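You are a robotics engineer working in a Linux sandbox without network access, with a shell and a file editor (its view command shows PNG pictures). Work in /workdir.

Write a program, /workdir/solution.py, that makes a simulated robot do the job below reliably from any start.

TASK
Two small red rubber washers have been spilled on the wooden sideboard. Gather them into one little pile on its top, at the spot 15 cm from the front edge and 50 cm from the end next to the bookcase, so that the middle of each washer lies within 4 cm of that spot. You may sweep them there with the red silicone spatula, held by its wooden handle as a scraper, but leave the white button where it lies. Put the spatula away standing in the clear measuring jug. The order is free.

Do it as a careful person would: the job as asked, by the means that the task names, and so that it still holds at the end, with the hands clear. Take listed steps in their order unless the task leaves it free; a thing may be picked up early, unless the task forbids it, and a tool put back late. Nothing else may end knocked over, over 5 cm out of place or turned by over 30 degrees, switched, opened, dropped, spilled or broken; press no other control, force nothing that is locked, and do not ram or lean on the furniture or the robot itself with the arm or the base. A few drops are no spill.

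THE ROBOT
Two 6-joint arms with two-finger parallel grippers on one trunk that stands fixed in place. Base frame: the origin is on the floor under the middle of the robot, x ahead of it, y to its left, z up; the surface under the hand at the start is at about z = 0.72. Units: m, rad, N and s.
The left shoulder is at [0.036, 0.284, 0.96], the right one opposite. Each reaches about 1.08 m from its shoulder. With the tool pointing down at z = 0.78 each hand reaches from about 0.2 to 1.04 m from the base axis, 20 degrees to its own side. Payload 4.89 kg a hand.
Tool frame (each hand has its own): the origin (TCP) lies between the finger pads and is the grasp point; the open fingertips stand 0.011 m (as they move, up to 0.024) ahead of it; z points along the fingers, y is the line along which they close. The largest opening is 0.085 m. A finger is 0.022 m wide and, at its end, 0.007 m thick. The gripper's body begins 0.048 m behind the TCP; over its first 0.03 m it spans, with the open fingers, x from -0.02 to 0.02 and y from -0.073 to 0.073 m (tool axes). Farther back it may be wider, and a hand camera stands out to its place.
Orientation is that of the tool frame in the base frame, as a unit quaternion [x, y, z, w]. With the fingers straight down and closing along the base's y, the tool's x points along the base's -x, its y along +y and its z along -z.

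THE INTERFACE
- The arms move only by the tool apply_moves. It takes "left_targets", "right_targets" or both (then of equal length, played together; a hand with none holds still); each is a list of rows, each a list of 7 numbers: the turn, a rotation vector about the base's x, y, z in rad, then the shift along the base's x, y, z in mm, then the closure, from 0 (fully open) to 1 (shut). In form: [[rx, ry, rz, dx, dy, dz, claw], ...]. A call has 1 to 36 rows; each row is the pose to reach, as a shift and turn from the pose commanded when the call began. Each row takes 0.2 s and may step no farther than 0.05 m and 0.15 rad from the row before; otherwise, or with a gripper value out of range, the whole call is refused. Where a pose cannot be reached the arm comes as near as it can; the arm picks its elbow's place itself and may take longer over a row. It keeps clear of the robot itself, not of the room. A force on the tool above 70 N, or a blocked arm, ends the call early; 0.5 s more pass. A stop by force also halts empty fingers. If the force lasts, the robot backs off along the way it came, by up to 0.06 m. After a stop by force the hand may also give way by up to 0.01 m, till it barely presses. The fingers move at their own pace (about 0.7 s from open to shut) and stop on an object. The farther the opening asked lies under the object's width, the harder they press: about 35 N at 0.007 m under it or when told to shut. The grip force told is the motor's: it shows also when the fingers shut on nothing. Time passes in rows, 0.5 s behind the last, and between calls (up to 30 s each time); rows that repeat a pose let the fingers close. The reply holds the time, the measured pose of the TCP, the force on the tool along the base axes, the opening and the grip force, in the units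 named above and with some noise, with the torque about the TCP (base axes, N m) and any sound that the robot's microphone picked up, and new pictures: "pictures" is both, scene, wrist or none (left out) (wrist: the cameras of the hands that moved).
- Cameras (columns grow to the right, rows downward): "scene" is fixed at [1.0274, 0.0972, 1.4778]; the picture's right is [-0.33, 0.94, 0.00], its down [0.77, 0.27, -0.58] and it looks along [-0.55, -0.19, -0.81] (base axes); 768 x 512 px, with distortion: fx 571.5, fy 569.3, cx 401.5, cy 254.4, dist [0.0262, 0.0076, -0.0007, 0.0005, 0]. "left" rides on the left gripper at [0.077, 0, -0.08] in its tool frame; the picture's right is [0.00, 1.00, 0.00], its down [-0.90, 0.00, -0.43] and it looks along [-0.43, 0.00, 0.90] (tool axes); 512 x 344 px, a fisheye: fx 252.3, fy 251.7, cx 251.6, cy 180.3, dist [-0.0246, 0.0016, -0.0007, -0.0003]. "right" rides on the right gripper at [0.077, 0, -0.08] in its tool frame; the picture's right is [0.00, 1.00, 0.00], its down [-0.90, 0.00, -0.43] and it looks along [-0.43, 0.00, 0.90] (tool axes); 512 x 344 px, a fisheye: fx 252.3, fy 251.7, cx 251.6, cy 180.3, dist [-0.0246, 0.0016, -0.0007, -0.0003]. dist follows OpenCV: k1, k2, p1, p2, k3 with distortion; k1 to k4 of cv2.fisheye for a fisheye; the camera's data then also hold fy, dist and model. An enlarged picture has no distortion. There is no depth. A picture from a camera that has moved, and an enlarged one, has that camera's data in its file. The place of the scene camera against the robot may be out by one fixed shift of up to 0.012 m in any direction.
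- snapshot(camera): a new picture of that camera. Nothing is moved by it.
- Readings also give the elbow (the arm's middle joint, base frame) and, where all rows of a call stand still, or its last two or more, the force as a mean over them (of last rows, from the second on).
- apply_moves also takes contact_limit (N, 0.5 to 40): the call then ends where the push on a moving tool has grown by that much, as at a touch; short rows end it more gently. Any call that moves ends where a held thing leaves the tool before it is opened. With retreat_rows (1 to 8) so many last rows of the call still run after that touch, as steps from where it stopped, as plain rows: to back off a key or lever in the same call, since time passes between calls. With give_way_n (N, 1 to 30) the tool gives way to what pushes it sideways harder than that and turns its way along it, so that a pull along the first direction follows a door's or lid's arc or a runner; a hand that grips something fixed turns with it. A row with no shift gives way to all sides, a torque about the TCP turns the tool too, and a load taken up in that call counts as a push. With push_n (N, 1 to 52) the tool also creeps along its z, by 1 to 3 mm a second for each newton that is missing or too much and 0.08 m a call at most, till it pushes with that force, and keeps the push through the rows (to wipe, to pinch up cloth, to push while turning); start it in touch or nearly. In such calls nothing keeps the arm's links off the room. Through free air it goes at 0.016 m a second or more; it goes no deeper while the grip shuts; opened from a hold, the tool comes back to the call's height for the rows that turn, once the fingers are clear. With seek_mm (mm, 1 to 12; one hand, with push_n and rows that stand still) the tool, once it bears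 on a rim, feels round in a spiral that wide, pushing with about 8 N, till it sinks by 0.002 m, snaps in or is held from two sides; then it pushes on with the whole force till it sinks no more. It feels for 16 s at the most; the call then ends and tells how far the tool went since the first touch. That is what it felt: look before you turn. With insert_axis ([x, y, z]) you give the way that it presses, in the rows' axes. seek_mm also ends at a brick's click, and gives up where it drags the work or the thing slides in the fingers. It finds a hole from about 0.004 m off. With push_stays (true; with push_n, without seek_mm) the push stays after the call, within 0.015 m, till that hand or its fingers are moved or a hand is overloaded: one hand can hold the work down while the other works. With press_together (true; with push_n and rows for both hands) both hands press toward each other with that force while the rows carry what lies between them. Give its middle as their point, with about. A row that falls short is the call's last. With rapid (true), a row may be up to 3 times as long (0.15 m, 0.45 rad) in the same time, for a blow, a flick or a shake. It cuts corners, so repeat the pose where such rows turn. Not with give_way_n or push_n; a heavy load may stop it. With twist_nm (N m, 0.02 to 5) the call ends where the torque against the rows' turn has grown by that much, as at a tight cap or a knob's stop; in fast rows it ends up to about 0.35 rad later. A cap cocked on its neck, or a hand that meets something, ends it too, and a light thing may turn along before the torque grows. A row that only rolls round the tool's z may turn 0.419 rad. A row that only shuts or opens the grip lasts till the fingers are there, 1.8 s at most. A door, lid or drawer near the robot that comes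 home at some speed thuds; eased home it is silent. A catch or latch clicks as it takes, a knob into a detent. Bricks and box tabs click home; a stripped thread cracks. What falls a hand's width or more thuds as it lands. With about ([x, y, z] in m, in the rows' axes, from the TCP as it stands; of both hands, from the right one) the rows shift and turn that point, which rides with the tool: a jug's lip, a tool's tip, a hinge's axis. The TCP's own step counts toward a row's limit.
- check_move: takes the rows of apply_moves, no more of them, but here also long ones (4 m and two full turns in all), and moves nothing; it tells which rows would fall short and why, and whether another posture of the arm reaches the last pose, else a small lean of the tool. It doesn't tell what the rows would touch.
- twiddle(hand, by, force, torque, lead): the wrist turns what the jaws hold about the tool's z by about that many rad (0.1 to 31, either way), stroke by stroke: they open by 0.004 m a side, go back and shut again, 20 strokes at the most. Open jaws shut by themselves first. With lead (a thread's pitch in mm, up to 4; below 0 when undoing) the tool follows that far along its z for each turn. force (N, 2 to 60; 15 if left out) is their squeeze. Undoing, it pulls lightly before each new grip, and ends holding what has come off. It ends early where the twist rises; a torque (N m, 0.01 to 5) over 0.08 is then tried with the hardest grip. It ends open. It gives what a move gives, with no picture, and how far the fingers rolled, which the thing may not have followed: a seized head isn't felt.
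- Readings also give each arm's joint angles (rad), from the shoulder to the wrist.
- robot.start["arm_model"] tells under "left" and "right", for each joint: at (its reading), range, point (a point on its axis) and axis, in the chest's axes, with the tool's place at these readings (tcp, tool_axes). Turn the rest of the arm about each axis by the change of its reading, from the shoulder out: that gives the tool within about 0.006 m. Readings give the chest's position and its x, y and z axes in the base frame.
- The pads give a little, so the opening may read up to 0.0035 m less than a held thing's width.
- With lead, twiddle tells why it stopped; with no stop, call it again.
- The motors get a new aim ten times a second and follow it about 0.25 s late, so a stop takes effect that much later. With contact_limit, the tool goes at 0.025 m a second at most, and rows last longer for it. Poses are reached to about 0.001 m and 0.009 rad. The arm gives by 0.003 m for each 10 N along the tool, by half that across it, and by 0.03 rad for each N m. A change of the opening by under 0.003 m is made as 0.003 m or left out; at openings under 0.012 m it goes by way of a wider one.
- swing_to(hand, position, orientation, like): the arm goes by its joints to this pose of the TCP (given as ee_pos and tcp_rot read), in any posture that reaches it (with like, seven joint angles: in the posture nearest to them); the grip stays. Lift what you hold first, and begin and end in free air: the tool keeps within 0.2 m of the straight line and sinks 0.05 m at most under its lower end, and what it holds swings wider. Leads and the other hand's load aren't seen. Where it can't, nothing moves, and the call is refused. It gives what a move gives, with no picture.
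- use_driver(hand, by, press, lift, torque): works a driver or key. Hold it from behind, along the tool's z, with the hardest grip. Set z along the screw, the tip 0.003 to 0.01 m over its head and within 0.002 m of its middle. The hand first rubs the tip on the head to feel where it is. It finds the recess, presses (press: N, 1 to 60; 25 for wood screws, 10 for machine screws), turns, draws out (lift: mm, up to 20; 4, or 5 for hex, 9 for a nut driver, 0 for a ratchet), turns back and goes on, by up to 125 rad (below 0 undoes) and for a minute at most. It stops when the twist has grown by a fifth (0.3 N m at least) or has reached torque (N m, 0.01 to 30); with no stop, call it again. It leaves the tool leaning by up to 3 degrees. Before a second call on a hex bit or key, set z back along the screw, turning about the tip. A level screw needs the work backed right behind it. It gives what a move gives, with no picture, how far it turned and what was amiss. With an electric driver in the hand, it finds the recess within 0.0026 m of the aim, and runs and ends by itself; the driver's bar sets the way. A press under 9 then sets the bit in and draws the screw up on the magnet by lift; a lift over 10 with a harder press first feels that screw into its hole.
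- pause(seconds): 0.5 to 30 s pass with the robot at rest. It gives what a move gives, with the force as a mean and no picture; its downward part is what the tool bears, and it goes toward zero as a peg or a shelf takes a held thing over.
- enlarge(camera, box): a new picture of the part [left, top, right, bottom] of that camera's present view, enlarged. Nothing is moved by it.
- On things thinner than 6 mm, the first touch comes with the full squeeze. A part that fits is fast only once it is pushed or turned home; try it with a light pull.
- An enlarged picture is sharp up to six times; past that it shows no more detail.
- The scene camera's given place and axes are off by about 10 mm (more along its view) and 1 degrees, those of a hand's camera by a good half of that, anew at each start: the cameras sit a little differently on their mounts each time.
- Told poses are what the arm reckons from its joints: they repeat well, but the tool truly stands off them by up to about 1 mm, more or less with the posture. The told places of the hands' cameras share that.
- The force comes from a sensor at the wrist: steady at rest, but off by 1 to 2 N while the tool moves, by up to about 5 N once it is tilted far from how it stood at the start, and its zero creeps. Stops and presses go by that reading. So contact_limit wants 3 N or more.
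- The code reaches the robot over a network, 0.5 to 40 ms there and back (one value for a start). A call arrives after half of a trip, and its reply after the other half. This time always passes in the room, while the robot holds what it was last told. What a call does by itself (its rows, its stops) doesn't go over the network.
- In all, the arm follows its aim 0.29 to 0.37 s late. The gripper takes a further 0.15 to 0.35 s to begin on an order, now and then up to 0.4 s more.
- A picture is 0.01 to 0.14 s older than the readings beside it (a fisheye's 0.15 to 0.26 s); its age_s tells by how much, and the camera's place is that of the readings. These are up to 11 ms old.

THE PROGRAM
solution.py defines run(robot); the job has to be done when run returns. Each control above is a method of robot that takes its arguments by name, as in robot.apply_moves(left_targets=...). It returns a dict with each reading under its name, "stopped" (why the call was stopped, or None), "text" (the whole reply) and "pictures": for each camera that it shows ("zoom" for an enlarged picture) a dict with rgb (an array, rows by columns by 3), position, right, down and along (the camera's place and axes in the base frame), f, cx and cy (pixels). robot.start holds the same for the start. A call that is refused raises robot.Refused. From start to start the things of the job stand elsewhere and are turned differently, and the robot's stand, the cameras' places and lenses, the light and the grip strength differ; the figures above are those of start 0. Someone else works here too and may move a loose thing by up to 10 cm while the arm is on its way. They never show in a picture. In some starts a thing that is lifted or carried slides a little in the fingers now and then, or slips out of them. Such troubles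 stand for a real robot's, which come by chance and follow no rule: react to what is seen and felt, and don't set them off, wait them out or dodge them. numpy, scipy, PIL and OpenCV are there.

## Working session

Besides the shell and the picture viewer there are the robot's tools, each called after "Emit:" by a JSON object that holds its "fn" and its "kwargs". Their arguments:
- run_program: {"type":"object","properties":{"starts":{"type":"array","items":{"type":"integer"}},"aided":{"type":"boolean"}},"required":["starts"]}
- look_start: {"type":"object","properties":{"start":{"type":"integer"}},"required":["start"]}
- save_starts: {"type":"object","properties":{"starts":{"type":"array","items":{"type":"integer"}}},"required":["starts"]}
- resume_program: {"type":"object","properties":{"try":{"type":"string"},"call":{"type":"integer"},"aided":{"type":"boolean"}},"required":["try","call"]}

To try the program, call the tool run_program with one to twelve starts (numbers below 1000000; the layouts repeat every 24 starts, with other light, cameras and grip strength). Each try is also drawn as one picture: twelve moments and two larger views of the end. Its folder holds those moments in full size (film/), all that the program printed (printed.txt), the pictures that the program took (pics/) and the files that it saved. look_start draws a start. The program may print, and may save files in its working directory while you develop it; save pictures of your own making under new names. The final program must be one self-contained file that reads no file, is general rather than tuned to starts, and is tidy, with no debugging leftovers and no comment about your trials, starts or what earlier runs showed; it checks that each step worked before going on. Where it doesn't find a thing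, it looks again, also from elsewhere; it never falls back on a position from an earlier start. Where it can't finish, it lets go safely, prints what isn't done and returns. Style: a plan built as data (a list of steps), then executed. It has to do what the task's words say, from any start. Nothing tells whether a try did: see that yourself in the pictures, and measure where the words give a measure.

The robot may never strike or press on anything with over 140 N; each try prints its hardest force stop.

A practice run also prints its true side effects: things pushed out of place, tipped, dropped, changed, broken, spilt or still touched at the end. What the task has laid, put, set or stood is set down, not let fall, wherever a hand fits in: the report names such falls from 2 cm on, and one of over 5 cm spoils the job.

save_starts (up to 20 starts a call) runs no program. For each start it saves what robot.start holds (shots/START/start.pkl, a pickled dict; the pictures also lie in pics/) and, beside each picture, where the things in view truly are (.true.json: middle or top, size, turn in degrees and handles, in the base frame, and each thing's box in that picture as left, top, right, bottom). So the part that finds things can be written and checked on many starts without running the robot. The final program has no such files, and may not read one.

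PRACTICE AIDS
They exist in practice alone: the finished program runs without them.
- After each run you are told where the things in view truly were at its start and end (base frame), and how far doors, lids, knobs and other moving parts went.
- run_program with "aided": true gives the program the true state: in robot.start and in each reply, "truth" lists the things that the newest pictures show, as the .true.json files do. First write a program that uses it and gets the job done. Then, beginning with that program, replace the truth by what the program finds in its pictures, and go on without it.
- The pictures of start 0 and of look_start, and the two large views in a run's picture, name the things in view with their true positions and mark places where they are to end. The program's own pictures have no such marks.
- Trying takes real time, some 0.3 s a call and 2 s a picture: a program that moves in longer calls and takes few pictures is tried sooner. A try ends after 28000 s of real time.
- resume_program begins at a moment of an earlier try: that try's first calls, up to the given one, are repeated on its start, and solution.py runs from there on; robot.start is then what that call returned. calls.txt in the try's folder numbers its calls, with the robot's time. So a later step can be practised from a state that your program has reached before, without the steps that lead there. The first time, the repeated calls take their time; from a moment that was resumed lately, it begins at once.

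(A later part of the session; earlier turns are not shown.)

```bash
cd /workdir && ls -la src dev runs && cat src/p1_geometry.py
```

```text
dev:
total 40
drwxr-xr-x 2 agent agent 4096 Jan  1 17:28 .
drwxr-xr-x 8 agent agent 4096 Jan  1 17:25 ..
-rw-r--r-- 1 agent agent 3551 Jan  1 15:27 base.py
-rw-r--r-- 1 agent agent 1134 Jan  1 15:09 cam.py
-rw-r--r-- 1 agent agent 3781 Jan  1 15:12 exp_phys.py
-rw-r--r-- 1 agent agent 4042 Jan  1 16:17 exp_push.py
-rw-r--r-- 1 agent agent 1576 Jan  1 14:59 exp_survey.py
-rw-r--r-- 1 agent agent  632 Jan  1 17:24 meas.py
-rw-r--r-- 1 agent agent  406 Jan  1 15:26 mont.py
-rw-r--r-- 1 agent agent 1270 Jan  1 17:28 t_rough.py

runs:
total 36
drwxr-xr-x 9 agent agent 4096 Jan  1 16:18 .
drwxr-xr-x 8 agent agent 4096 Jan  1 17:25 ..
drwxr-xr-x 3 agent agent 4096 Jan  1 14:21 002_start1
drwxr-xr-x 4 agent agent 4096 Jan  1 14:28 004_start0
drwxr-xr-x 4 agent agent 4096 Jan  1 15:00 005_start0
drwxr-xr-x 4 agent agent 4096 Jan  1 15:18 006_start13
drwxr-xr-x 4 agent agent 4096 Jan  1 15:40 007_start15
drwxr-xr-x 4 agent agent 4096 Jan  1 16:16 008_start15
drwxr-xr-x 4 agent agent 4096 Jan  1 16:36 009_start15

src:
total 44
drwxr-xr-x 2 agent agent  4096 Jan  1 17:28 .
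drwxr-xr-x 8 agent agent  4096 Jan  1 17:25 ..
-rw-r--r-- 1 agent agent  9938 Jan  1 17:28 p1_geometry.py
-rw-r--r-- 1 agent agent 22919 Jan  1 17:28 p2_vision.py
"""Sweep two washers into a pile on the sideboard and stand the spatula in the measuring jug.

The hand cameras survey the top and are calibrated on what lies there. The spatula is laid with
its handle over the front edge, taken by the left hand, and used in short guarded pushes with a
look after each. Then it is leaned into the jug. Units are m, rad and N. Places on the sideboard
are (u, v, h): from the end by the bookcase, from the front edge, and above the top.
"""
import itertools
from collections import namedtuple

import cv2
import numpy as np
from scipy import ndimage
from scipy.optimize import least_squares
from scipy.spatial.transform import Rotation

UP = np.array([0.0, 0.0, 1.0])
HANDS = ('left', 'right')

# The task and the room.
TOP_Z = 0.72
SPOT = (0.50, 0.15)
SPOT_RADIUS = 0.04
BOOKCASE_FRONT = 0.14

# Shapes of the things. The spatula's frame has its origin at the middle of the blade's tip,
# x out of the blade's face and z from the handle toward the tip.
WASHER_RADIUS, WASHER_HEIGHT = 0.012, 0.004
SPATULA_LENGTH, SPATULA_THICKNESS = 0.266, 0.013
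BLADE_LENGTH, BLADE_HALF_WIDTH, HANDLE_HALF_WIDTH = 0.104, 0.027, 0.0085
JUG_HEIGHT, JUG_RIM_RADIUS, JUG_FOOT_RADIUS, JUG_FLOOR = 0.145, 0.0585, 0.045, 0.004
METRONOME_HEIGHT, METRONOME_HALF_FOOT, METRONOME_HALF_TOP = 0.21, 0.0565, 0.018

# The middle of the finger pads in the tool frame, with the fingers nearly shut.
PAD_MIDDLE = np.array([0.0, 0.0, 0.005])


class Setback(Exception):
    """A step did not work; the plan is taken up again from what is seen."""


# ---------------------------------------------------------------------------- geometry

def unit(vector):
    vector = np.asarray(vector, float)
    return vector / np.linalg.norm(vector, axis=-1, keepdims=True)


def heading(angle):
    """The level unit vector(s) at this angle from the base's x."""
    angle = np.asarray(angle, float)
    return np.stack([np.cos(angle), np.sin(angle), np.zeros_like(angle)], -1)


def azimuth(vector):
    return np.arctan2(vector[..., 1], vector[..., 0])


def level(vector):
    return np.asarray(vector, float) * [1, 1, 0]


def gap(a, b):
    """Distance between places as seen from above."""
    return np.linalg.norm(level(np.subtract(a, b)), axis=-1)


def pose_of(origin, x, z):
    """4x4 pose(s) with this origin and z, whose x is as near to the given one as it can be."""
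    origin, x, z = np.broadcast_arrays(origin, x, unit(z))
    y = unit(np.cross(z, x))
    pose = np.zeros(z.shape[:-1] + (4, 4))
    pose[..., :3, :] = np.stack([np.cross(y, z), y, z, origin], -1)
    pose[..., 3, 3] = 1
    return pose


def shifted(pose, shift):
    return pose_of(pose[..., :3, 3] + shift, pose[..., :3, 0], pose[..., :3, 2])


def carry(pose, points):
    """Points given in the pose's frame, in the frame that the pose is given in."""
    return points @ np.swapaxes(pose[..., :3, :3], -1, -2) + pose[..., None, :3, 3]


def turn_between(a, b):
    trace = np.sum(a[..., :3, :3] * b[..., :3, :3], axis=(-1, -2))
    return np.arccos(np.clip((trace - 1) / 2, -1, 1))


def effort(a, b):
    """How far apart two poses are, with a radian counted as 0.12 m."""
    return np.linalg.norm(a[..., :3, 3] - b[..., :3, 3], axis=-1) + 0.12 * turn_between(a, b)


def grid(*axes):
    """All combinations of the axes' values, one flat array for each axis."""
    return [values.ravel() for values in np.meshgrid(*axes, indexing='ij')]


def box_distance(points, low, high):
    """Distance from an axis-parallel box; below zero inside it."""
    out = np.maximum(np.subtract(low, points), np.subtract(points, high))
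    return np.linalg.norm(np.maximum(out, 0), axis=-1) + np.minimum(out.max(-1), 0)


class Sideboard:
    """The top's frame: its front corner by the bookcase, and its depth."""

    def __init__(self, corner, backward, depth):
        self.corner, self.depth = np.asarray(corner, float), depth
        self.axes = np.array([np.cross(UP, backward), backward, UP])
        self.along, self.backward = self.axes[:2]

    def at(self, u, v, h=0.0):
        return self.corner + np.stack(np.broadcast_arrays(u, v, h), -1) @ self.axes

    def local(self, points):
        return (np.asarray(points) - self.corner) @ self.axes.T

    def inset(self, points):
        """How far inside the top's edges the points lie."""
        u, v, _ = np.moveaxis(self.local(points), -1, 0)
        return np.minimum(u, np.minimum(v, self.depth - v))


# ---------------------------------------------------------------------------- the robot's body

def gripper_balls(opening):
    """Balls (x, y, z, radius) in the tool frame that fill the gripper, its camera and the wrist."""
    half = opening / 2
    finger = [(half + 0.004, 0.012, 0.012), (half + 0.005, -0.006, 0.012),
              (half + 0.014, -0.026, 0.017), (0.6 * half + 0.034, -0.046, 0.018),
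              (0.25 * half + 0.040, -0.068, 0.020)]
    balls = [(0, side * y, z, radius) for y, z, radius in finger for side in (-1, 1)]
    balls += [(0, 0, -0.075, 0.032), (0, 0, -0.110, 0.040), (0, 0, -0.155, 0.042),
              (0, 0, -0.200, 0.044), (0, 0, -0.245, 0.050), (0, 0, -0.270, 0.046),
              (0.052, 0, -0.110, 0.016), (0.084, 0, -0.094, 0.026)]
    return np.array(balls)


def spatula_balls():
    """Balls (x, y, z, radius) in the spatula's frame that fill it."""
    blade = [(0, y, -s, 0.007) for s in (0.009, 0.032, 0.055, 0.078) for y in (-0.021, 0, 0.021)]
    handle = [(0, 0, -s, 0.009) for s in np.linspace(0.1, SPATULA_LENGTH - 0.009, 9)]
    return np.array(blade + handle)


def placed(pose, balls):
    """Balls given in the pose's frame, in the frame that the pose is given in."""
    centres = carry(pose, balls[:, :3])
    return np.concatenate([centres, np.broadcast_to(balls[:, 3:], centres.shape[:-1] + (1,))], -1)


class Arm:
    """One arm's geometry, in the posture with the elbow up and the wrist behind the tool."""

    UPPER, FORE, OFFSET, WRIST, HAND = 0.425, 0.392, 0.134, 0.100, 0.242
    REACH, ROLL = (0.16, 0.808), 2.99
    BEAM = ((-0.10, -0.56, 0.745), (0.165, 0.56, 0.80))

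    def __init__(self, name, start):
        self.base = np.add(start['chest position'], start['arm_model'][name]['point'][0])
        self.offset = -self.OFFSET if name == 'left' else self.OFFSET

    def _axes(self, position, z):
        """The wrist's crossing point, the shoulder's axis and the middle wrist joint's axis."""
        cross = position - self.HAND * z
        radius = np.maximum(gap(cross, self.base), self.OFFSET)
        outward = heading(azimuth(cross - self.base) - np.arcsin(self.offset / radius))
        shoulder_axis = np.cross(UP, outward)
        return cross, shoulder_axis, unit(np.cross(z, shoulder_axis))

    def roll(self, pose):
        """The last joint's angle: zero with the camera toward the wrist."""
        z, x = pose[..., :3, 2], -pose[..., :3, 0]
        axis = self._axes(pose[..., :3, 3], z)[2]
        return np.arctan2(np.sum(np.cross(axis, x) * z, -1), np.sum(axis * x, -1))

    def _chain(self, pose):
        cross, shoulder_axis, axis = self._axes(pose[..., :3, 3], pose[..., :3, 2])
        middle = cross - self.WRIST * axis
        return middle, middle - self.offset * shoulder_axis, shoulder_axis

    def reaches(self, pose):
        _, wrist, shoulder_axis = self._chain(pose)
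        span = np.linalg.norm(wrist - self.base, axis=-1)
        ahead = np.sum(np.cross(wrist - self.base, shoulder_axis) * UP, -1)
        sideways = np.abs(np.sum(pose[..., :3, 2] * shoulder_axis, -1))
        return ((span > self.REACH[0]) & (span < self.REACH[1]) & (ahead > 0.1)
                & (np.abs(self.roll(pose)) < self.ROLL) & (sideways < 0.9))

    def balls(self, pose, opening):
        """Balls that fill the gripper and, after those, the arm from the wrist to the shoulder."""
        middle, wrist, shoulder_axis = self._chain(pose)
        span = np.linalg.norm(wrist - self.base, axis=-1, keepdims=True)
        toward = (wrist - self.base) / span
        along = np.minimum((self.UPPER ** 2 - self.FORE ** 2 + span ** 2) / (2 * span), self.UPPER)
        rise = np.sqrt(np.maximum(self.UPPER ** 2 - along ** 2, 0))
        elbow = self.base + along * toward + rise * np.cross(toward, shoulder_axis)
        aside = self.offset * shoulder_axis
        links = [(middle, 0.062), ((middle + wrist) / 2, 0.045), (wrist, 0.060)]
        links += [(wrist + part * (elbow - wrist), 0.05) for part in np.linspace(0.17, 0.83, 5)]
        links += [(elbow, 0.075)]
        links += [(elbow + aside + part * (self.base - elbow), 0.07) for part in np.linspace(0, 1, 6)]
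        arm = np.stack([np.concatenate([centre, np.full_like(span, radius)], -1)
                        for centre, radius in links], -2)
        return np.concatenate([placed(pose, gripper_balls(opening)), arm], -2)

    def between(self, start, end, parts):
        """Poses on the straight way from start to end, with the last joint kept in its range."""
        parts = np.asarray(parts, float)[:, None]
        position = start[:3, 3] + parts * (end[:3, 3] - start[:3, 3])
        z = unit(start[:3, 2] + parts * (end[:3, 2] - start[:3, 2]))
        roll = self.roll(start) + parts * (self.roll(end) - self.roll(start))
        axis = self._axes(position, z)[2]
        return pose_of(position, -axis * np.cos(roll) - np.cross(z, axis) * np.sin(roll), z)

    def steps(self, start, end, shift, turn):
        """How many equal steps of at most this shift and turn the straight way takes."""
        way = self.between(start, end, np.linspace(0, 1, 13))
        turning = 12 * turn_between(way[1:], way[:-1]).max()
        length = np.linalg.norm(end[:3, 3] - start[:3, 3])
        return int(np.ceil(max(length / shift, turning / turn, 1)))

    def parked(self):
        """High up in front of the shoulder, where the camera overlooks the room."""
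        return pose_of(self.base + [0.35, self.offset, 0.42], [-1, 0, 0], -UP)
```

```bash
cd /workdir && cat src/p2_vision.py
```

```text
# ---------------------------------------------------------------------------- pictures

# Weights on the logarithms of red, green and blue; none but LIGHT depends on the brightness.
RED = np.array([1.0, -2.0, 1.0])
GREY = np.array([-1.0, 0.0, 1.0])
GREEN = np.array([-1.0, 1.0, 0.0])
LIGHT = np.full(3, 1 / 3)
WHITE = 0.5 * GREY + 0.5 * LIGHT


def mean_seen(values, axis=None, least=1):
    """The mean of the values that were seen, with at least so many counted."""
    return np.nansum(values, axis) / np.maximum(np.isfinite(values).sum(axis), least)


def smooth(image, kernel):
    """The image averaged under a kernel; NaN where less than half of that was seen."""
    kernel = (kernel / kernel.sum()).astype(np.float32)
    seen = cv2.filter2D(np.isfinite(image).astype(np.float32), -1, kernel)
    total = cv2.filter2D(np.nan_to_num(image).astype(np.float32), -1, kernel)
    return np.where(seen > 0.5, total / np.maximum(seen, 0.5), np.nan)


def ring(inner, outer, cell):
    """A kernel that covers the cells between two radii."""
    span = np.arange(-int(outer / cell), int(outer / cell) + 1) * cell
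    radius = np.hypot(span[:, None], span)
    return ((radius >= inner) & (radius <= outer)).astype(np.float32)


def peaks(image, floor, apart, most):
    """Indices of the highest local maxima above the floor."""
    image = np.nan_to_num(image, nan=-np.inf)
    found = np.argwhere((image == ndimage.maximum_filter(image, apart)) & (image > floor))
    return [tuple(index) for index in sorted(found, key=lambda i: -image[tuple(i)])[:most]]


def climb(score, start, steps, halvings):
    """Pattern search for the parameters with the highest score; gives them and that score."""
    moves = np.array(sorted(itertools.product((-1, 0, 1), repeat=len(steps)), key=np.count_nonzero))
    best = np.asarray(start, float)
    for halving in range(halvings + 1):
        for _ in range(8):
            trials = best + moves * np.multiply(steps, 0.5 ** halving)
            scores = score(trials)
            best = trials[np.argmax(scores)]
            if np.argmax(scores) == 0:
                break
    return best, scores.max()


class View:
    """One picture in logarithmic colour, with the robot's own body blanked out."""

    def __init__(self, camera, picture, errors, body):
        self.camera, self.picture, self.errors = camera, picture, errors
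        self.fisheye = picture.get('model') == 'fisheye'
        rgb = cv2.GaussianBlur(picture['rgb'].astype(np.float32), (0, 0), 0.6)
        self.colour = np.log(rgb + 5)
        self.colour[self._blanked(body)] = np.nan

    def _blanked(self, body):
        mask = np.zeros(self.colour.shape[:2], np.uint8)
        sight = body[:, :3] - self.position
        distance = np.linalg.norm(sight, axis=1)
        ahead = (sight @ self.picture['along'] > 0.01) & (distance > body[:, 3] + 0.02)
        circle = heading(np.linspace(0, 2 * np.pi, 14, endpoint=False))
        for ball, direction in zip(body[ahead], unit(sight[ahead])):
            rim = carry(pose_of(ball[:3], self.picture['right'], direction), 1.2 * ball[3] * circle)
            pixels = self.project(rim)
            pixels = pixels[np.isfinite(pixels[:, 0])].astype(np.int32)
            if len(pixels) > 2:
                cv2.fillConvexPoly(mask, cv2.convexHull(pixels), 1)
        if self.fisheye:
            rows, columns = np.indices(mask.shape)
            off_centre = np.hypot(columns - self.picture['cx'], rows - self.picture['cy'])
            mask[off_centre > 0.99 * self.picture['f']] = 1
        return mask > 0

    def frame(self, error=None):
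        """The camera's place and axes, corrected by its mounting error (a turn and a shift)."""
        error = self.errors[self.camera] if error is None else error
        axes = np.column_stack([self.picture[name] for name in ('right', 'down', 'along')])
        return (self.picture['position'] + axes @ error[3:],
                axes @ Rotation.from_rotvec(error[:3]).as_matrix())

    @property
    def position(self):
        return self.frame()[0]

    def project(self, points, error=None):
        position, axes = self.frame(error)
        x, y, z = np.moveaxis((points - position) @ axes, -1, 0)
        k = self.picture['dist']
        if self.fisheye:
            radius = np.hypot(x, y) + 1e-12
            angle = np.arctan2(radius, z)
            scale = np.where(angle < 1.5, angle * np.polyval([*k[::-1], 1], angle ** 2) / radius, np.nan)
            a, b = x * scale, y * scale
        else:
            z = np.where(z > 0.4 * np.hypot(x, y), z, np.nan)
            x, y = x / z, y / z
            square = x * x + y * y
            scale = np.polyval([k[4], k[1], k[0], 1], square)
            a = x * scale + 2 * k[2] * x * y + k[3] * (square + 2 * x * x)
            b = y * scale + 2 * k[3] * x * y + k[2] * (square + 2 * y * y)
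        return np.stack([self.picture['cx'] + self.picture['f'] * a,
                         self.picture['cy'] + self.picture['fy'] * b], -1)

    def colour_at(self, pixels):
        """The colour at these pixels; NaN where it is blanked or outside the picture."""
        flat = np.nan_to_num(pixels, nan=-9).astype(np.float32).reshape(-1, pixels.shape[-2], 2)
        colour = cv2.remap(self.colour, flat, None, cv2.INTER_LINEAR, borderValue=(np.nan,) * 3)
        return colour.reshape(pixels.shape[:-1] + (3,))

    def sample(self, points):
        return self.colour_at(self.project(points))

    def grain(self, point):
        """About how much of the top one pixel covers at this point."""
        sight = self.position - point
        return np.linalg.norm(sight) ** 1.5 / np.sqrt(max(sight[2], 0.02)) / self.picture['f']

    def contrast(self, outline, weights, width):
        """Inside minus outside at each point of closed outline(s), within so many pixels of it."""
        pixels = self.project(outline)
        tangent = np.roll(pixels, -1, -2) - np.roll(pixels, 1, -2)
        normal = tangent[..., ::-1] * [1, -1] / (np.linalg.norm(tangent, axis=-1, keepdims=True) + 1e-9)
        middle = mean_seen(pixels, -2)[..., None, :]
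        normal *= np.sign(np.nansum(normal * (pixels - middle), (-1, -2), keepdims=True))
        steps = [self.colour_at(pixels - offset * normal) - self.colour_at(pixels + offset * normal)
                 for offset in width * np.array([1 / 3, 2 / 3, 1])]
        return np.sum(np.mean(steps, 0) * weights, -1)


def top_cells(board, cell, height=0.0, border=0.0):
    """A grid of points over the part of the top that the arms can reach."""
    return board.at(np.arange(-border, 1.25, cell)[:, None],
                    np.arange(-border, board.depth + border, cell), height)


def against_wood(view, cells):
    """The colour of the cells, with that of the bare top as zero."""
    colour = view.sample(cells)
    seen = colour[np.isfinite(colour[..., 0])]
    brown = seen[seen @ GREEN < -0.2]
    return colour - (np.median(brown, 0) if len(brown) else np.nan)


# ---------------------------------------------------------------------------- finding the sideboard

def rough_sideboard(views):
    """The top's bearing and back edge, from where brown wood meets the pale wall."""
    angles, distances = np.radians(np.arange(-80, 81.0)), np.arange(0.5, 1.4, 0.008)
    across, votes = np.arange(-1.3, 1.3, 0.02), np.zeros((len(angles), len(distances)))
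    for row, backward in zip(votes, heading(angles)):
        cells = Sideboard([0, 0, TOP_Z], backward, 0).at(across, distances[:, None])
        for view in views:
            green = view.sample(cells) @ GREEN
            meets = (green[:-4] < -0.22) & (green[4:] > -0.1)
            row[2:-2] += meets.sum(1)
    votes = ndimage.uniform_filter(votes, 3)
    best = np.unravel_index(np.argmax(votes), votes.shape)
    if votes[best] < 15:
        raise Setback('the sideboard was not found')
    backward, depth = heading(angles[best[0]]), 0.45
    return Sideboard(TOP_Z * UP + (distances[best[1]] - depth) * backward, backward, depth)


def edge_strength(views, lines, normal, width):
    """For each line of points, how clearly the colour steps across it in all the views."""
    total = 0
    for view in views:
        step = view.sample(lines + width * normal) - view.sample(lines - width * normal)
        near = np.array([view.grain(point) < 0.004 for point in lines[len(lines) // 2]])
        step = np.clip(step, -0.25, 0.25) * near[:, None]
        total = total + np.sqrt(np.linalg.norm(np.nansum(step, -2), axis=-1) / step.shape[-2])
    return total


def find_end(views, board):
    """The board with its corner moved to the end on the robot's right, by the bookcase."""
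    offsets = np.arange(-0.7, 0.5, 0.001)
    lines = board.at(offsets[:, None], np.linspace(0.03, board.depth - 0.03, 50))
    strength = 0
    for view in views:
        step = view.sample(lines + 0.004 * board.along) - view.sample(lines - 0.004 * board.along)
        size = np.minimum(np.linalg.norm(step, axis=-1), 0.35)
        strength = strength + np.nan_to_num(ndimage.uniform_filter1d(np.nan_to_num(size), 3, 1))
    best = offsets[np.argmax(np.sqrt(strength).mean(1))]
    return Sideboard(board.at(best, 0), board.backward, board.depth)


def fit_edges(views, board):
    """The board turned to its back edge, and moved to its front edge and its end."""
    u = np.linspace(0.05, 1.0, 120)

    def back(trials):
        lines = board.at(u, board.depth + trials[:, :1] + trials[:, 1:] * (u - 0.5))
        return sum(edge_strength(views, lines, board.backward, width) for width in (0.002, 0.006))

    starts = np.column_stack(grid(np.arange(-0.04, 0.04, 0.004), np.arange(-0.06, 0.06, 0.01)))
    (offset, slope), _ = climb(back, starts[np.argmax(back(starts))], (0.002, 0.005), 3)
    backward = unit(board.backward - slope * board.along)
    rear = Sideboard(board.at(0, board.depth + offset - 0.5 * slope), backward, 0)
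    depths = np.arange(0.36, 0.54, 0.0005)
    depth = depths[np.argmax(edge_strength(views, rear.at(u, -depths[:, None]), backward, 0.002))]
    ends = np.arange(-0.03, 0.03, 0.0005)
    lines = rear.at(ends[:, None], -np.linspace(0.02, depth - 0.02, 60))
    end = ends[np.argmax(edge_strength(views, lines, rear.along, 0.002))]
    return Sideboard(rear.at(end, -depth), backward, depth)


# ---------------------------------------------------------------------------- finding the things

def find_discs(view, board, weights, border=0.0):
    """Washer-sized round things that stand out from the top in this colour, clearest first."""
    cell = 0.002
    cells = top_cells(board, cell, WASHER_HEIGHT / 2, border + 0.02)
    image = view.sample(cells) @ weights
    response = smooth(image, ring(0.005, 0.011, cell)) - smooth(image, ring(0.014, 0.019, cell))
    circle = heading(np.linspace(0, 2 * np.pi, 24, endpoint=False))
    found = []
    for index in peaks(response, 0.15, 9, 12):
        def score(shifts, centre=cells[index]):
            middles = centre + np.pad(shifts, ((0, 0), (0, 1)))
            rims = middles[:, None] + WASHER_RADIUS * circle
            return mean_seen(np.clip(view.contrast(rims, weights, 2.0), 0, 0.8), -1, 20)

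        place = cells[index] + np.append(climb(score, (0, 0), (0.001, 0.001), 3)[0], 0)
        inner, outer = (view.sample(place + radius * circle) @ weights for radius in (0.0085, 0.017))
        if (np.isfinite(inner).all() and np.isfinite(outer).mean() > 0.7
                and board.inset(place) > -border and view.grain(place) < 0.005):
            clearness = np.percentile(inner, 15) - np.nanpercentile(outer, 75)
            if clearness > 0.15:
                found.append((clearness, place))
    return [place for _, place in sorted(found, key=lambda item: -item[0])]


def find_blade(view, board, border=0.0):
    """The middle of the blade where it lies on the top, or None."""
    cell = 0.002
    cells = top_cells(board, cell, SPATULA_THICKNESS / 2, border + 0.03)
    red = against_wood(view, cells) @ RED
    solid = cv2.morphologyEx((red > 0.35).astype(np.uint8), cv2.MORPH_OPEN,
                             ring(0, 0.016, cell).astype(np.uint8))
    labels, count = ndimage.label(solid)
    blobs = [labels == label for label in range(1, count + 1)]
    blobs = [blob for blob in blobs
             if 0.002 < blob.sum() * cell ** 2 < 0.009 and np.median(red[blob]) > 0.55]
    return cells[max(blobs, key=lambda blob: red[blob].mean())].mean(0) if blobs else None


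def spatula_outline():
    """The outline in the spatula's frame, and for each of its points whether it is the blade's."""
    corners = np.array([(0, 0), (0.014, 0.0013), (0.0245, 0.0045), (0.027, 0.009), (0.027, 0.077),
                        (0.013, 0.102), (0.0075, 0.105), (0.009, 0.258), (0.005, 0.265), (0, 0.266)])
    run = np.append(0, np.cumsum(np.linalg.norm(np.diff(corners, axis=0), axis=1)))
    stations = np.arange(0.002, run[-1], 0.004)
    y, s = (np.interp(stations, run, column) for column in corners.T)
    y, s = np.append(y, -y[::-1]), np.append(s, s[::-1])
    return np.column_stack([0 * y, y, -s]), s < BLADE_LENGTH


def spatula_match(views, poses, width, handle=True):
    """How well the spatula's outline at these poses fits the pictures, from 0 to 1."""
    outline, blade = spatula_outline()
    weights = np.where(blade[:, None], RED / 0.7, (LIGHT - 0.3 * RED) / 0.4)
    used = blade | handle
    fits = np.stack([np.clip(view.contrast(carry(poses, outline), weights, width), -0.2, 1)[..., used]
                     for view in views])
    return mean_seen(fits, (0, -1), 0.7 * used.sum())


def lying(middle, angle):
    """Pose(s) of the spatula flat on the top with its blade's middle here, pointing this way."""
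    tip = level(middle + 0.049 * heading(angle)) + (TOP_Z + SPATULA_THICKNESS / 2) * UP
    return pose_of(tip, UP, heading(angle))


def find_spatula(views, board):
    """The spatula's pose where it lies on the top, or None."""
    found = []
    for middle in [find_blade(view, board) for view in views]:
        if middle is None or any(gap(middle, seen) < 0.01 for _, _, seen in found):
            continue
        angles = np.radians(np.arange(0, 360, 2.0))
        best = np.append(middle[:2], angles[np.argmax(spatula_match(views, lying(middle, angles), 6))])
        for width, step in ((5, 0.004), (2, 0.001)):
            best, match = climb(lambda trials: spatula_match(views, lying(trials, trials[:, 2]), width),
                                best, (step, step, 8 * step), 2)
        found.append((match, lying(best, best[2]), middle))
    match, pose, _ = max(found, key=lambda item: item[0], default=(0, None, None))
    return pose if match > 0.35 else None


def find_hold(view, tool):
    """The held spatula's pose in the tool frame, from the blade's outline, or None."""
    def poses(trials):
        angle, length, aside = trials.T
        axis = np.column_stack([np.sin(angle), aside / length, np.cos(angle)])
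        return pose_of(PAD_MIDDLE + length[:, None] * axis, [1, 0, 0], axis)

    def score(trials, width):
        return spatula_match([view], tool @ poses(trials), width, handle=False)

    starts = np.column_stack(grid(np.radians(np.arange(0, 50, 1.5)), np.arange(0.17, 0.27, 0.01),
                                  (-0.01, -0.005, 0, 0.005, 0.01)))
    best = starts[np.argmax(score(starts, 6))]
    best, match = climb(lambda trials: score(trials, 2), best, (0.01, 0.004, 0.002), 4)
    return poses(best[None])[0] if match > 0.4 else None


def silhouette(view, corners):
    """Points all round the outline that a convex body with these corners shows to the camera."""
    facing = pose_of(view.position, view.picture['right'], corners.mean(0) - view.position)
    seen = carry(np.linalg.inv(facing), corners)
    hull = cv2.convexHull((seen[:, :2] / seen[:, 2:]).astype(np.float32), returnPoints=False).ravel()
    loop = corners[np.append(hull, hull[0])]
    run = np.append(0, np.cumsum(np.linalg.norm(np.diff(loop, axis=0), axis=1)))
    stations = np.linspace(0, run[-1], 90, endpoint=False)
    return np.column_stack([np.interp(stations, run, column) for column in loop.T])


Solid = namedtuple('Solid', 'corners weights core')
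Solid.__doc__ = """A convex thing: its corners round its foot's middle, the colour in which it stands
out (scaled to about 1), and (height, radius) of some discs that lie inside it."""


def jug_solid():
    circle = heading(np.linspace(0, 2 * np.pi, 36, endpoint=False))
    corners = np.vstack([JUG_FOOT_RADIUS * circle, JUG_RIM_RADIUS * circle + JUG_HEIGHT * UP])
    return Solid(corners, GREY / 0.25, ((0.02, 0.04), (0.05, 0.04), (0.10, 0.04)))


def metronome_solid(board):
    square = np.array([(1, 1, 0), (1, -1, 0), (-1, -1, 0), (-1, 1, 0)]) @ board.axes
    corners = np.vstack([METRONOME_HALF_FOOT * square, METRONOME_HALF_TOP * square + METRONOME_HEIGHT * UP])
    return Solid(corners, -LIGHT / 0.5, ((0.01, 0.045), (0.07, 0.035), (0.14, 0.02)))


def fit_solid(views, solid, foot, stages=((7, 0.008), (3, 0.002))):
    """The foot's place near this one where the outline fits best, and how well, from 0 to 1."""
    match = 0
    for width, step in stages:
        outlines = [silhouette(view, foot + solid.corners) for view in views]

        def score(shifts):
            shifts = np.pad(shifts, ((0, 0), (0, 1)))[:, None]
            fits = [np.clip(view.contrast(outline + shifts, solid.weights, width), -0.3, 1)
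                    for view, outline in zip(views, outlines)]
            return mean_seen(np.stack(fits), (0, -1), 70)

        shift, match = climb(score, (0, 0), (step, step), 2)
        foot = foot + np.append(shift, 0)
    return foot, match


def find_solid(views, board, solid):
    """The best place for the thing anywhere on the top, and how well its outline fits there."""
    cell = 0.006
    layers = [smooth(np.clip(against_wood(view, top_cells(board, cell, height)) @ solid.weights, -1, 2),
                     ring(0, radius, cell)) for view in views for height, radius in solid.core]
    cells = top_cells(board, cell)
    filled = mean_seen(np.sqrt(np.maximum(layers, 0)), 0, len(solid.core))
    filled[board.inset(cells) < 0.035] = 0
    fits = [fit_solid(views, solid, cells[index]) for index in peaks(filled, 0.3, 11, 6)]
    return max(fits, key=lambda fit: fit[1], default=(None, 0))


def jug_handle_line(foot, angle):
    """Points down the middle of the jug's handle when it points this way."""
    radius = np.array([0.072, 0.085, 0.097, 0.100, 0.100, 0.100, 0.100])
    height = np.array([0.125, 0.125, 0.118, 0.100, 0.080, 0.062, 0.045])
    return foot + radius[:, None] * heading(angle)[..., None, :] + height[:, None] * UP


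def find_jug_handle(views, foot):
    """The way that the jug's handle points, or None where the pictures don't tell."""
    angles = np.radians(np.arange(0, 360, 3.0))
    lines, body, standing_out = jug_handle_line(foot, angles), jug_solid().corners + foot, []
    for view in views:
        rim = view.project(silhouette(view, body))
        rim = cv2.convexHull(np.nan_to_num(rim).astype(np.float32))
        pixels = view.project(lines)
        free = [[cv2.pointPolygonTest(rim, tuple(p), True) < -2 for p in line] for line in pixels.tolist()]
        grey = np.where(free, view.colour_at(pixels) @ GREY, np.nan)
        beside = np.fmax(np.roll(grey, 4, 0), np.roll(grey, -4, 0))
        standing_out.append(np.clip(grey - beside, -0.05, 0.15))
    score = ndimage.uniform_filter1d(mean_seen(np.stack(standing_out), (0, -1), 10), 3, mode='wrap')
    best = np.argmax(score)
    others = score[np.cos(angles - angles[best]) < 0.9]
    return angles[best] if score[best] > max(0.02, 2 * others.max()) else None


def find_clutter(views, board):
    """Points of the top where no picture shows bare wood."""
    cell = 0.01
    cells = top_cells(board, cell)
    bare = np.zeros(cells.shape[:2], bool)
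    for view in views:
        colour = against_wood(view, cells)
        bare |= ((np.abs(colour @ RED) < 0.18) & (np.abs(colour @ GREY) < 0.18)
                 & (np.abs(colour @ LIGHT) < 0.45))
    return cells[~bare & (board.inset(cells) > cell)]


def cluster(sightings, radius):
    """Groups of (view, place) sightings that lie together, the largest group first."""
    groups = []
    for view, place in sorted(sightings, key=lambda item: item[0].grain(item[1])):
        for group in groups:
            if gap(group[0][1], place) < radius and all(view is not other for other, _ in group):
                group.append((view, place))
                break
        else:
            groups.append([(view, place)])
    return sorted(groups, key=len, reverse=True)


def calibrate(views, board, errors):
    """Work out the cameras' mounting errors from the washers, the button and the blade."""
    def marks(view):
        blade = find_blade(view, board, 0.02)
        return {'washer': find_discs(view, board, RED, 0.02), 'button': find_discs(view, board, WHITE),
                'blade': [] if blade is None else [blade]}

    seen = {view: marks(view) for view in views}
    near = [view for view in views if view.camera != 'scene']
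    tracks = []
    for kind in ('washer', 'button', 'blade'):
        groups = cluster([(view, place) for view in near for place in seen[view][kind]], 0.03)
        tracks += [(kind, group) for group in groups if len(group) > 2]
    if not tracks:
        raise Setback('too little was seen to calibrate the cameras')
    for view in set(views) - set(near):
        pairs = [(group, place, place - group[0][1]) for kind, group in tracks for place in seen[view][kind]
                 if gap(place, group[0][1]) < 0.08]
        agreeing = [[pair for pair in pairs if gap(pair[2], shift) < 0.022] for _, _, shift in pairs]
        for group, place, _ in max(agreeing, key=len, default=[]):
            group.append((view, place))
    sightings = [(index, view, view.project(place), 1.5 if kind == 'blade' else 0.4)
                 for index, (kind, group) in enumerate(tracks) for view, place in group]
    heights = [group[0][1][2] for _, group in tracks]
    spread = np.concatenate([np.repeat((0.015, 0.012) if camera == 'scene' else (0.008, 0.005), 3)
                             for camera in errors])

    def residuals(values):
        trial = dict(zip(errors, values[:len(spread)].reshape(-1, 6)))
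        places = np.column_stack([values[len(spread):].reshape(-1, 2), heights])
        misses = [(view.project(places[index], trial[view.camera]) - pixel) / noise
                  for index, view, pixel, noise in sightings]
        return np.concatenate(misses + [values[:len(spread)] / spread])

    values = np.concatenate(list(errors.values()) + [group[0][1][:2] for _, group in tracks])
    for loss in ('soft_l1', 'cauchy'):
        values = least_squares(residuals, values, loss=loss, f_scale=2.0, x_scale=0.01).x
    errors.update(zip(list(errors), values[:len(spread)].reshape(-1, 6)))
```

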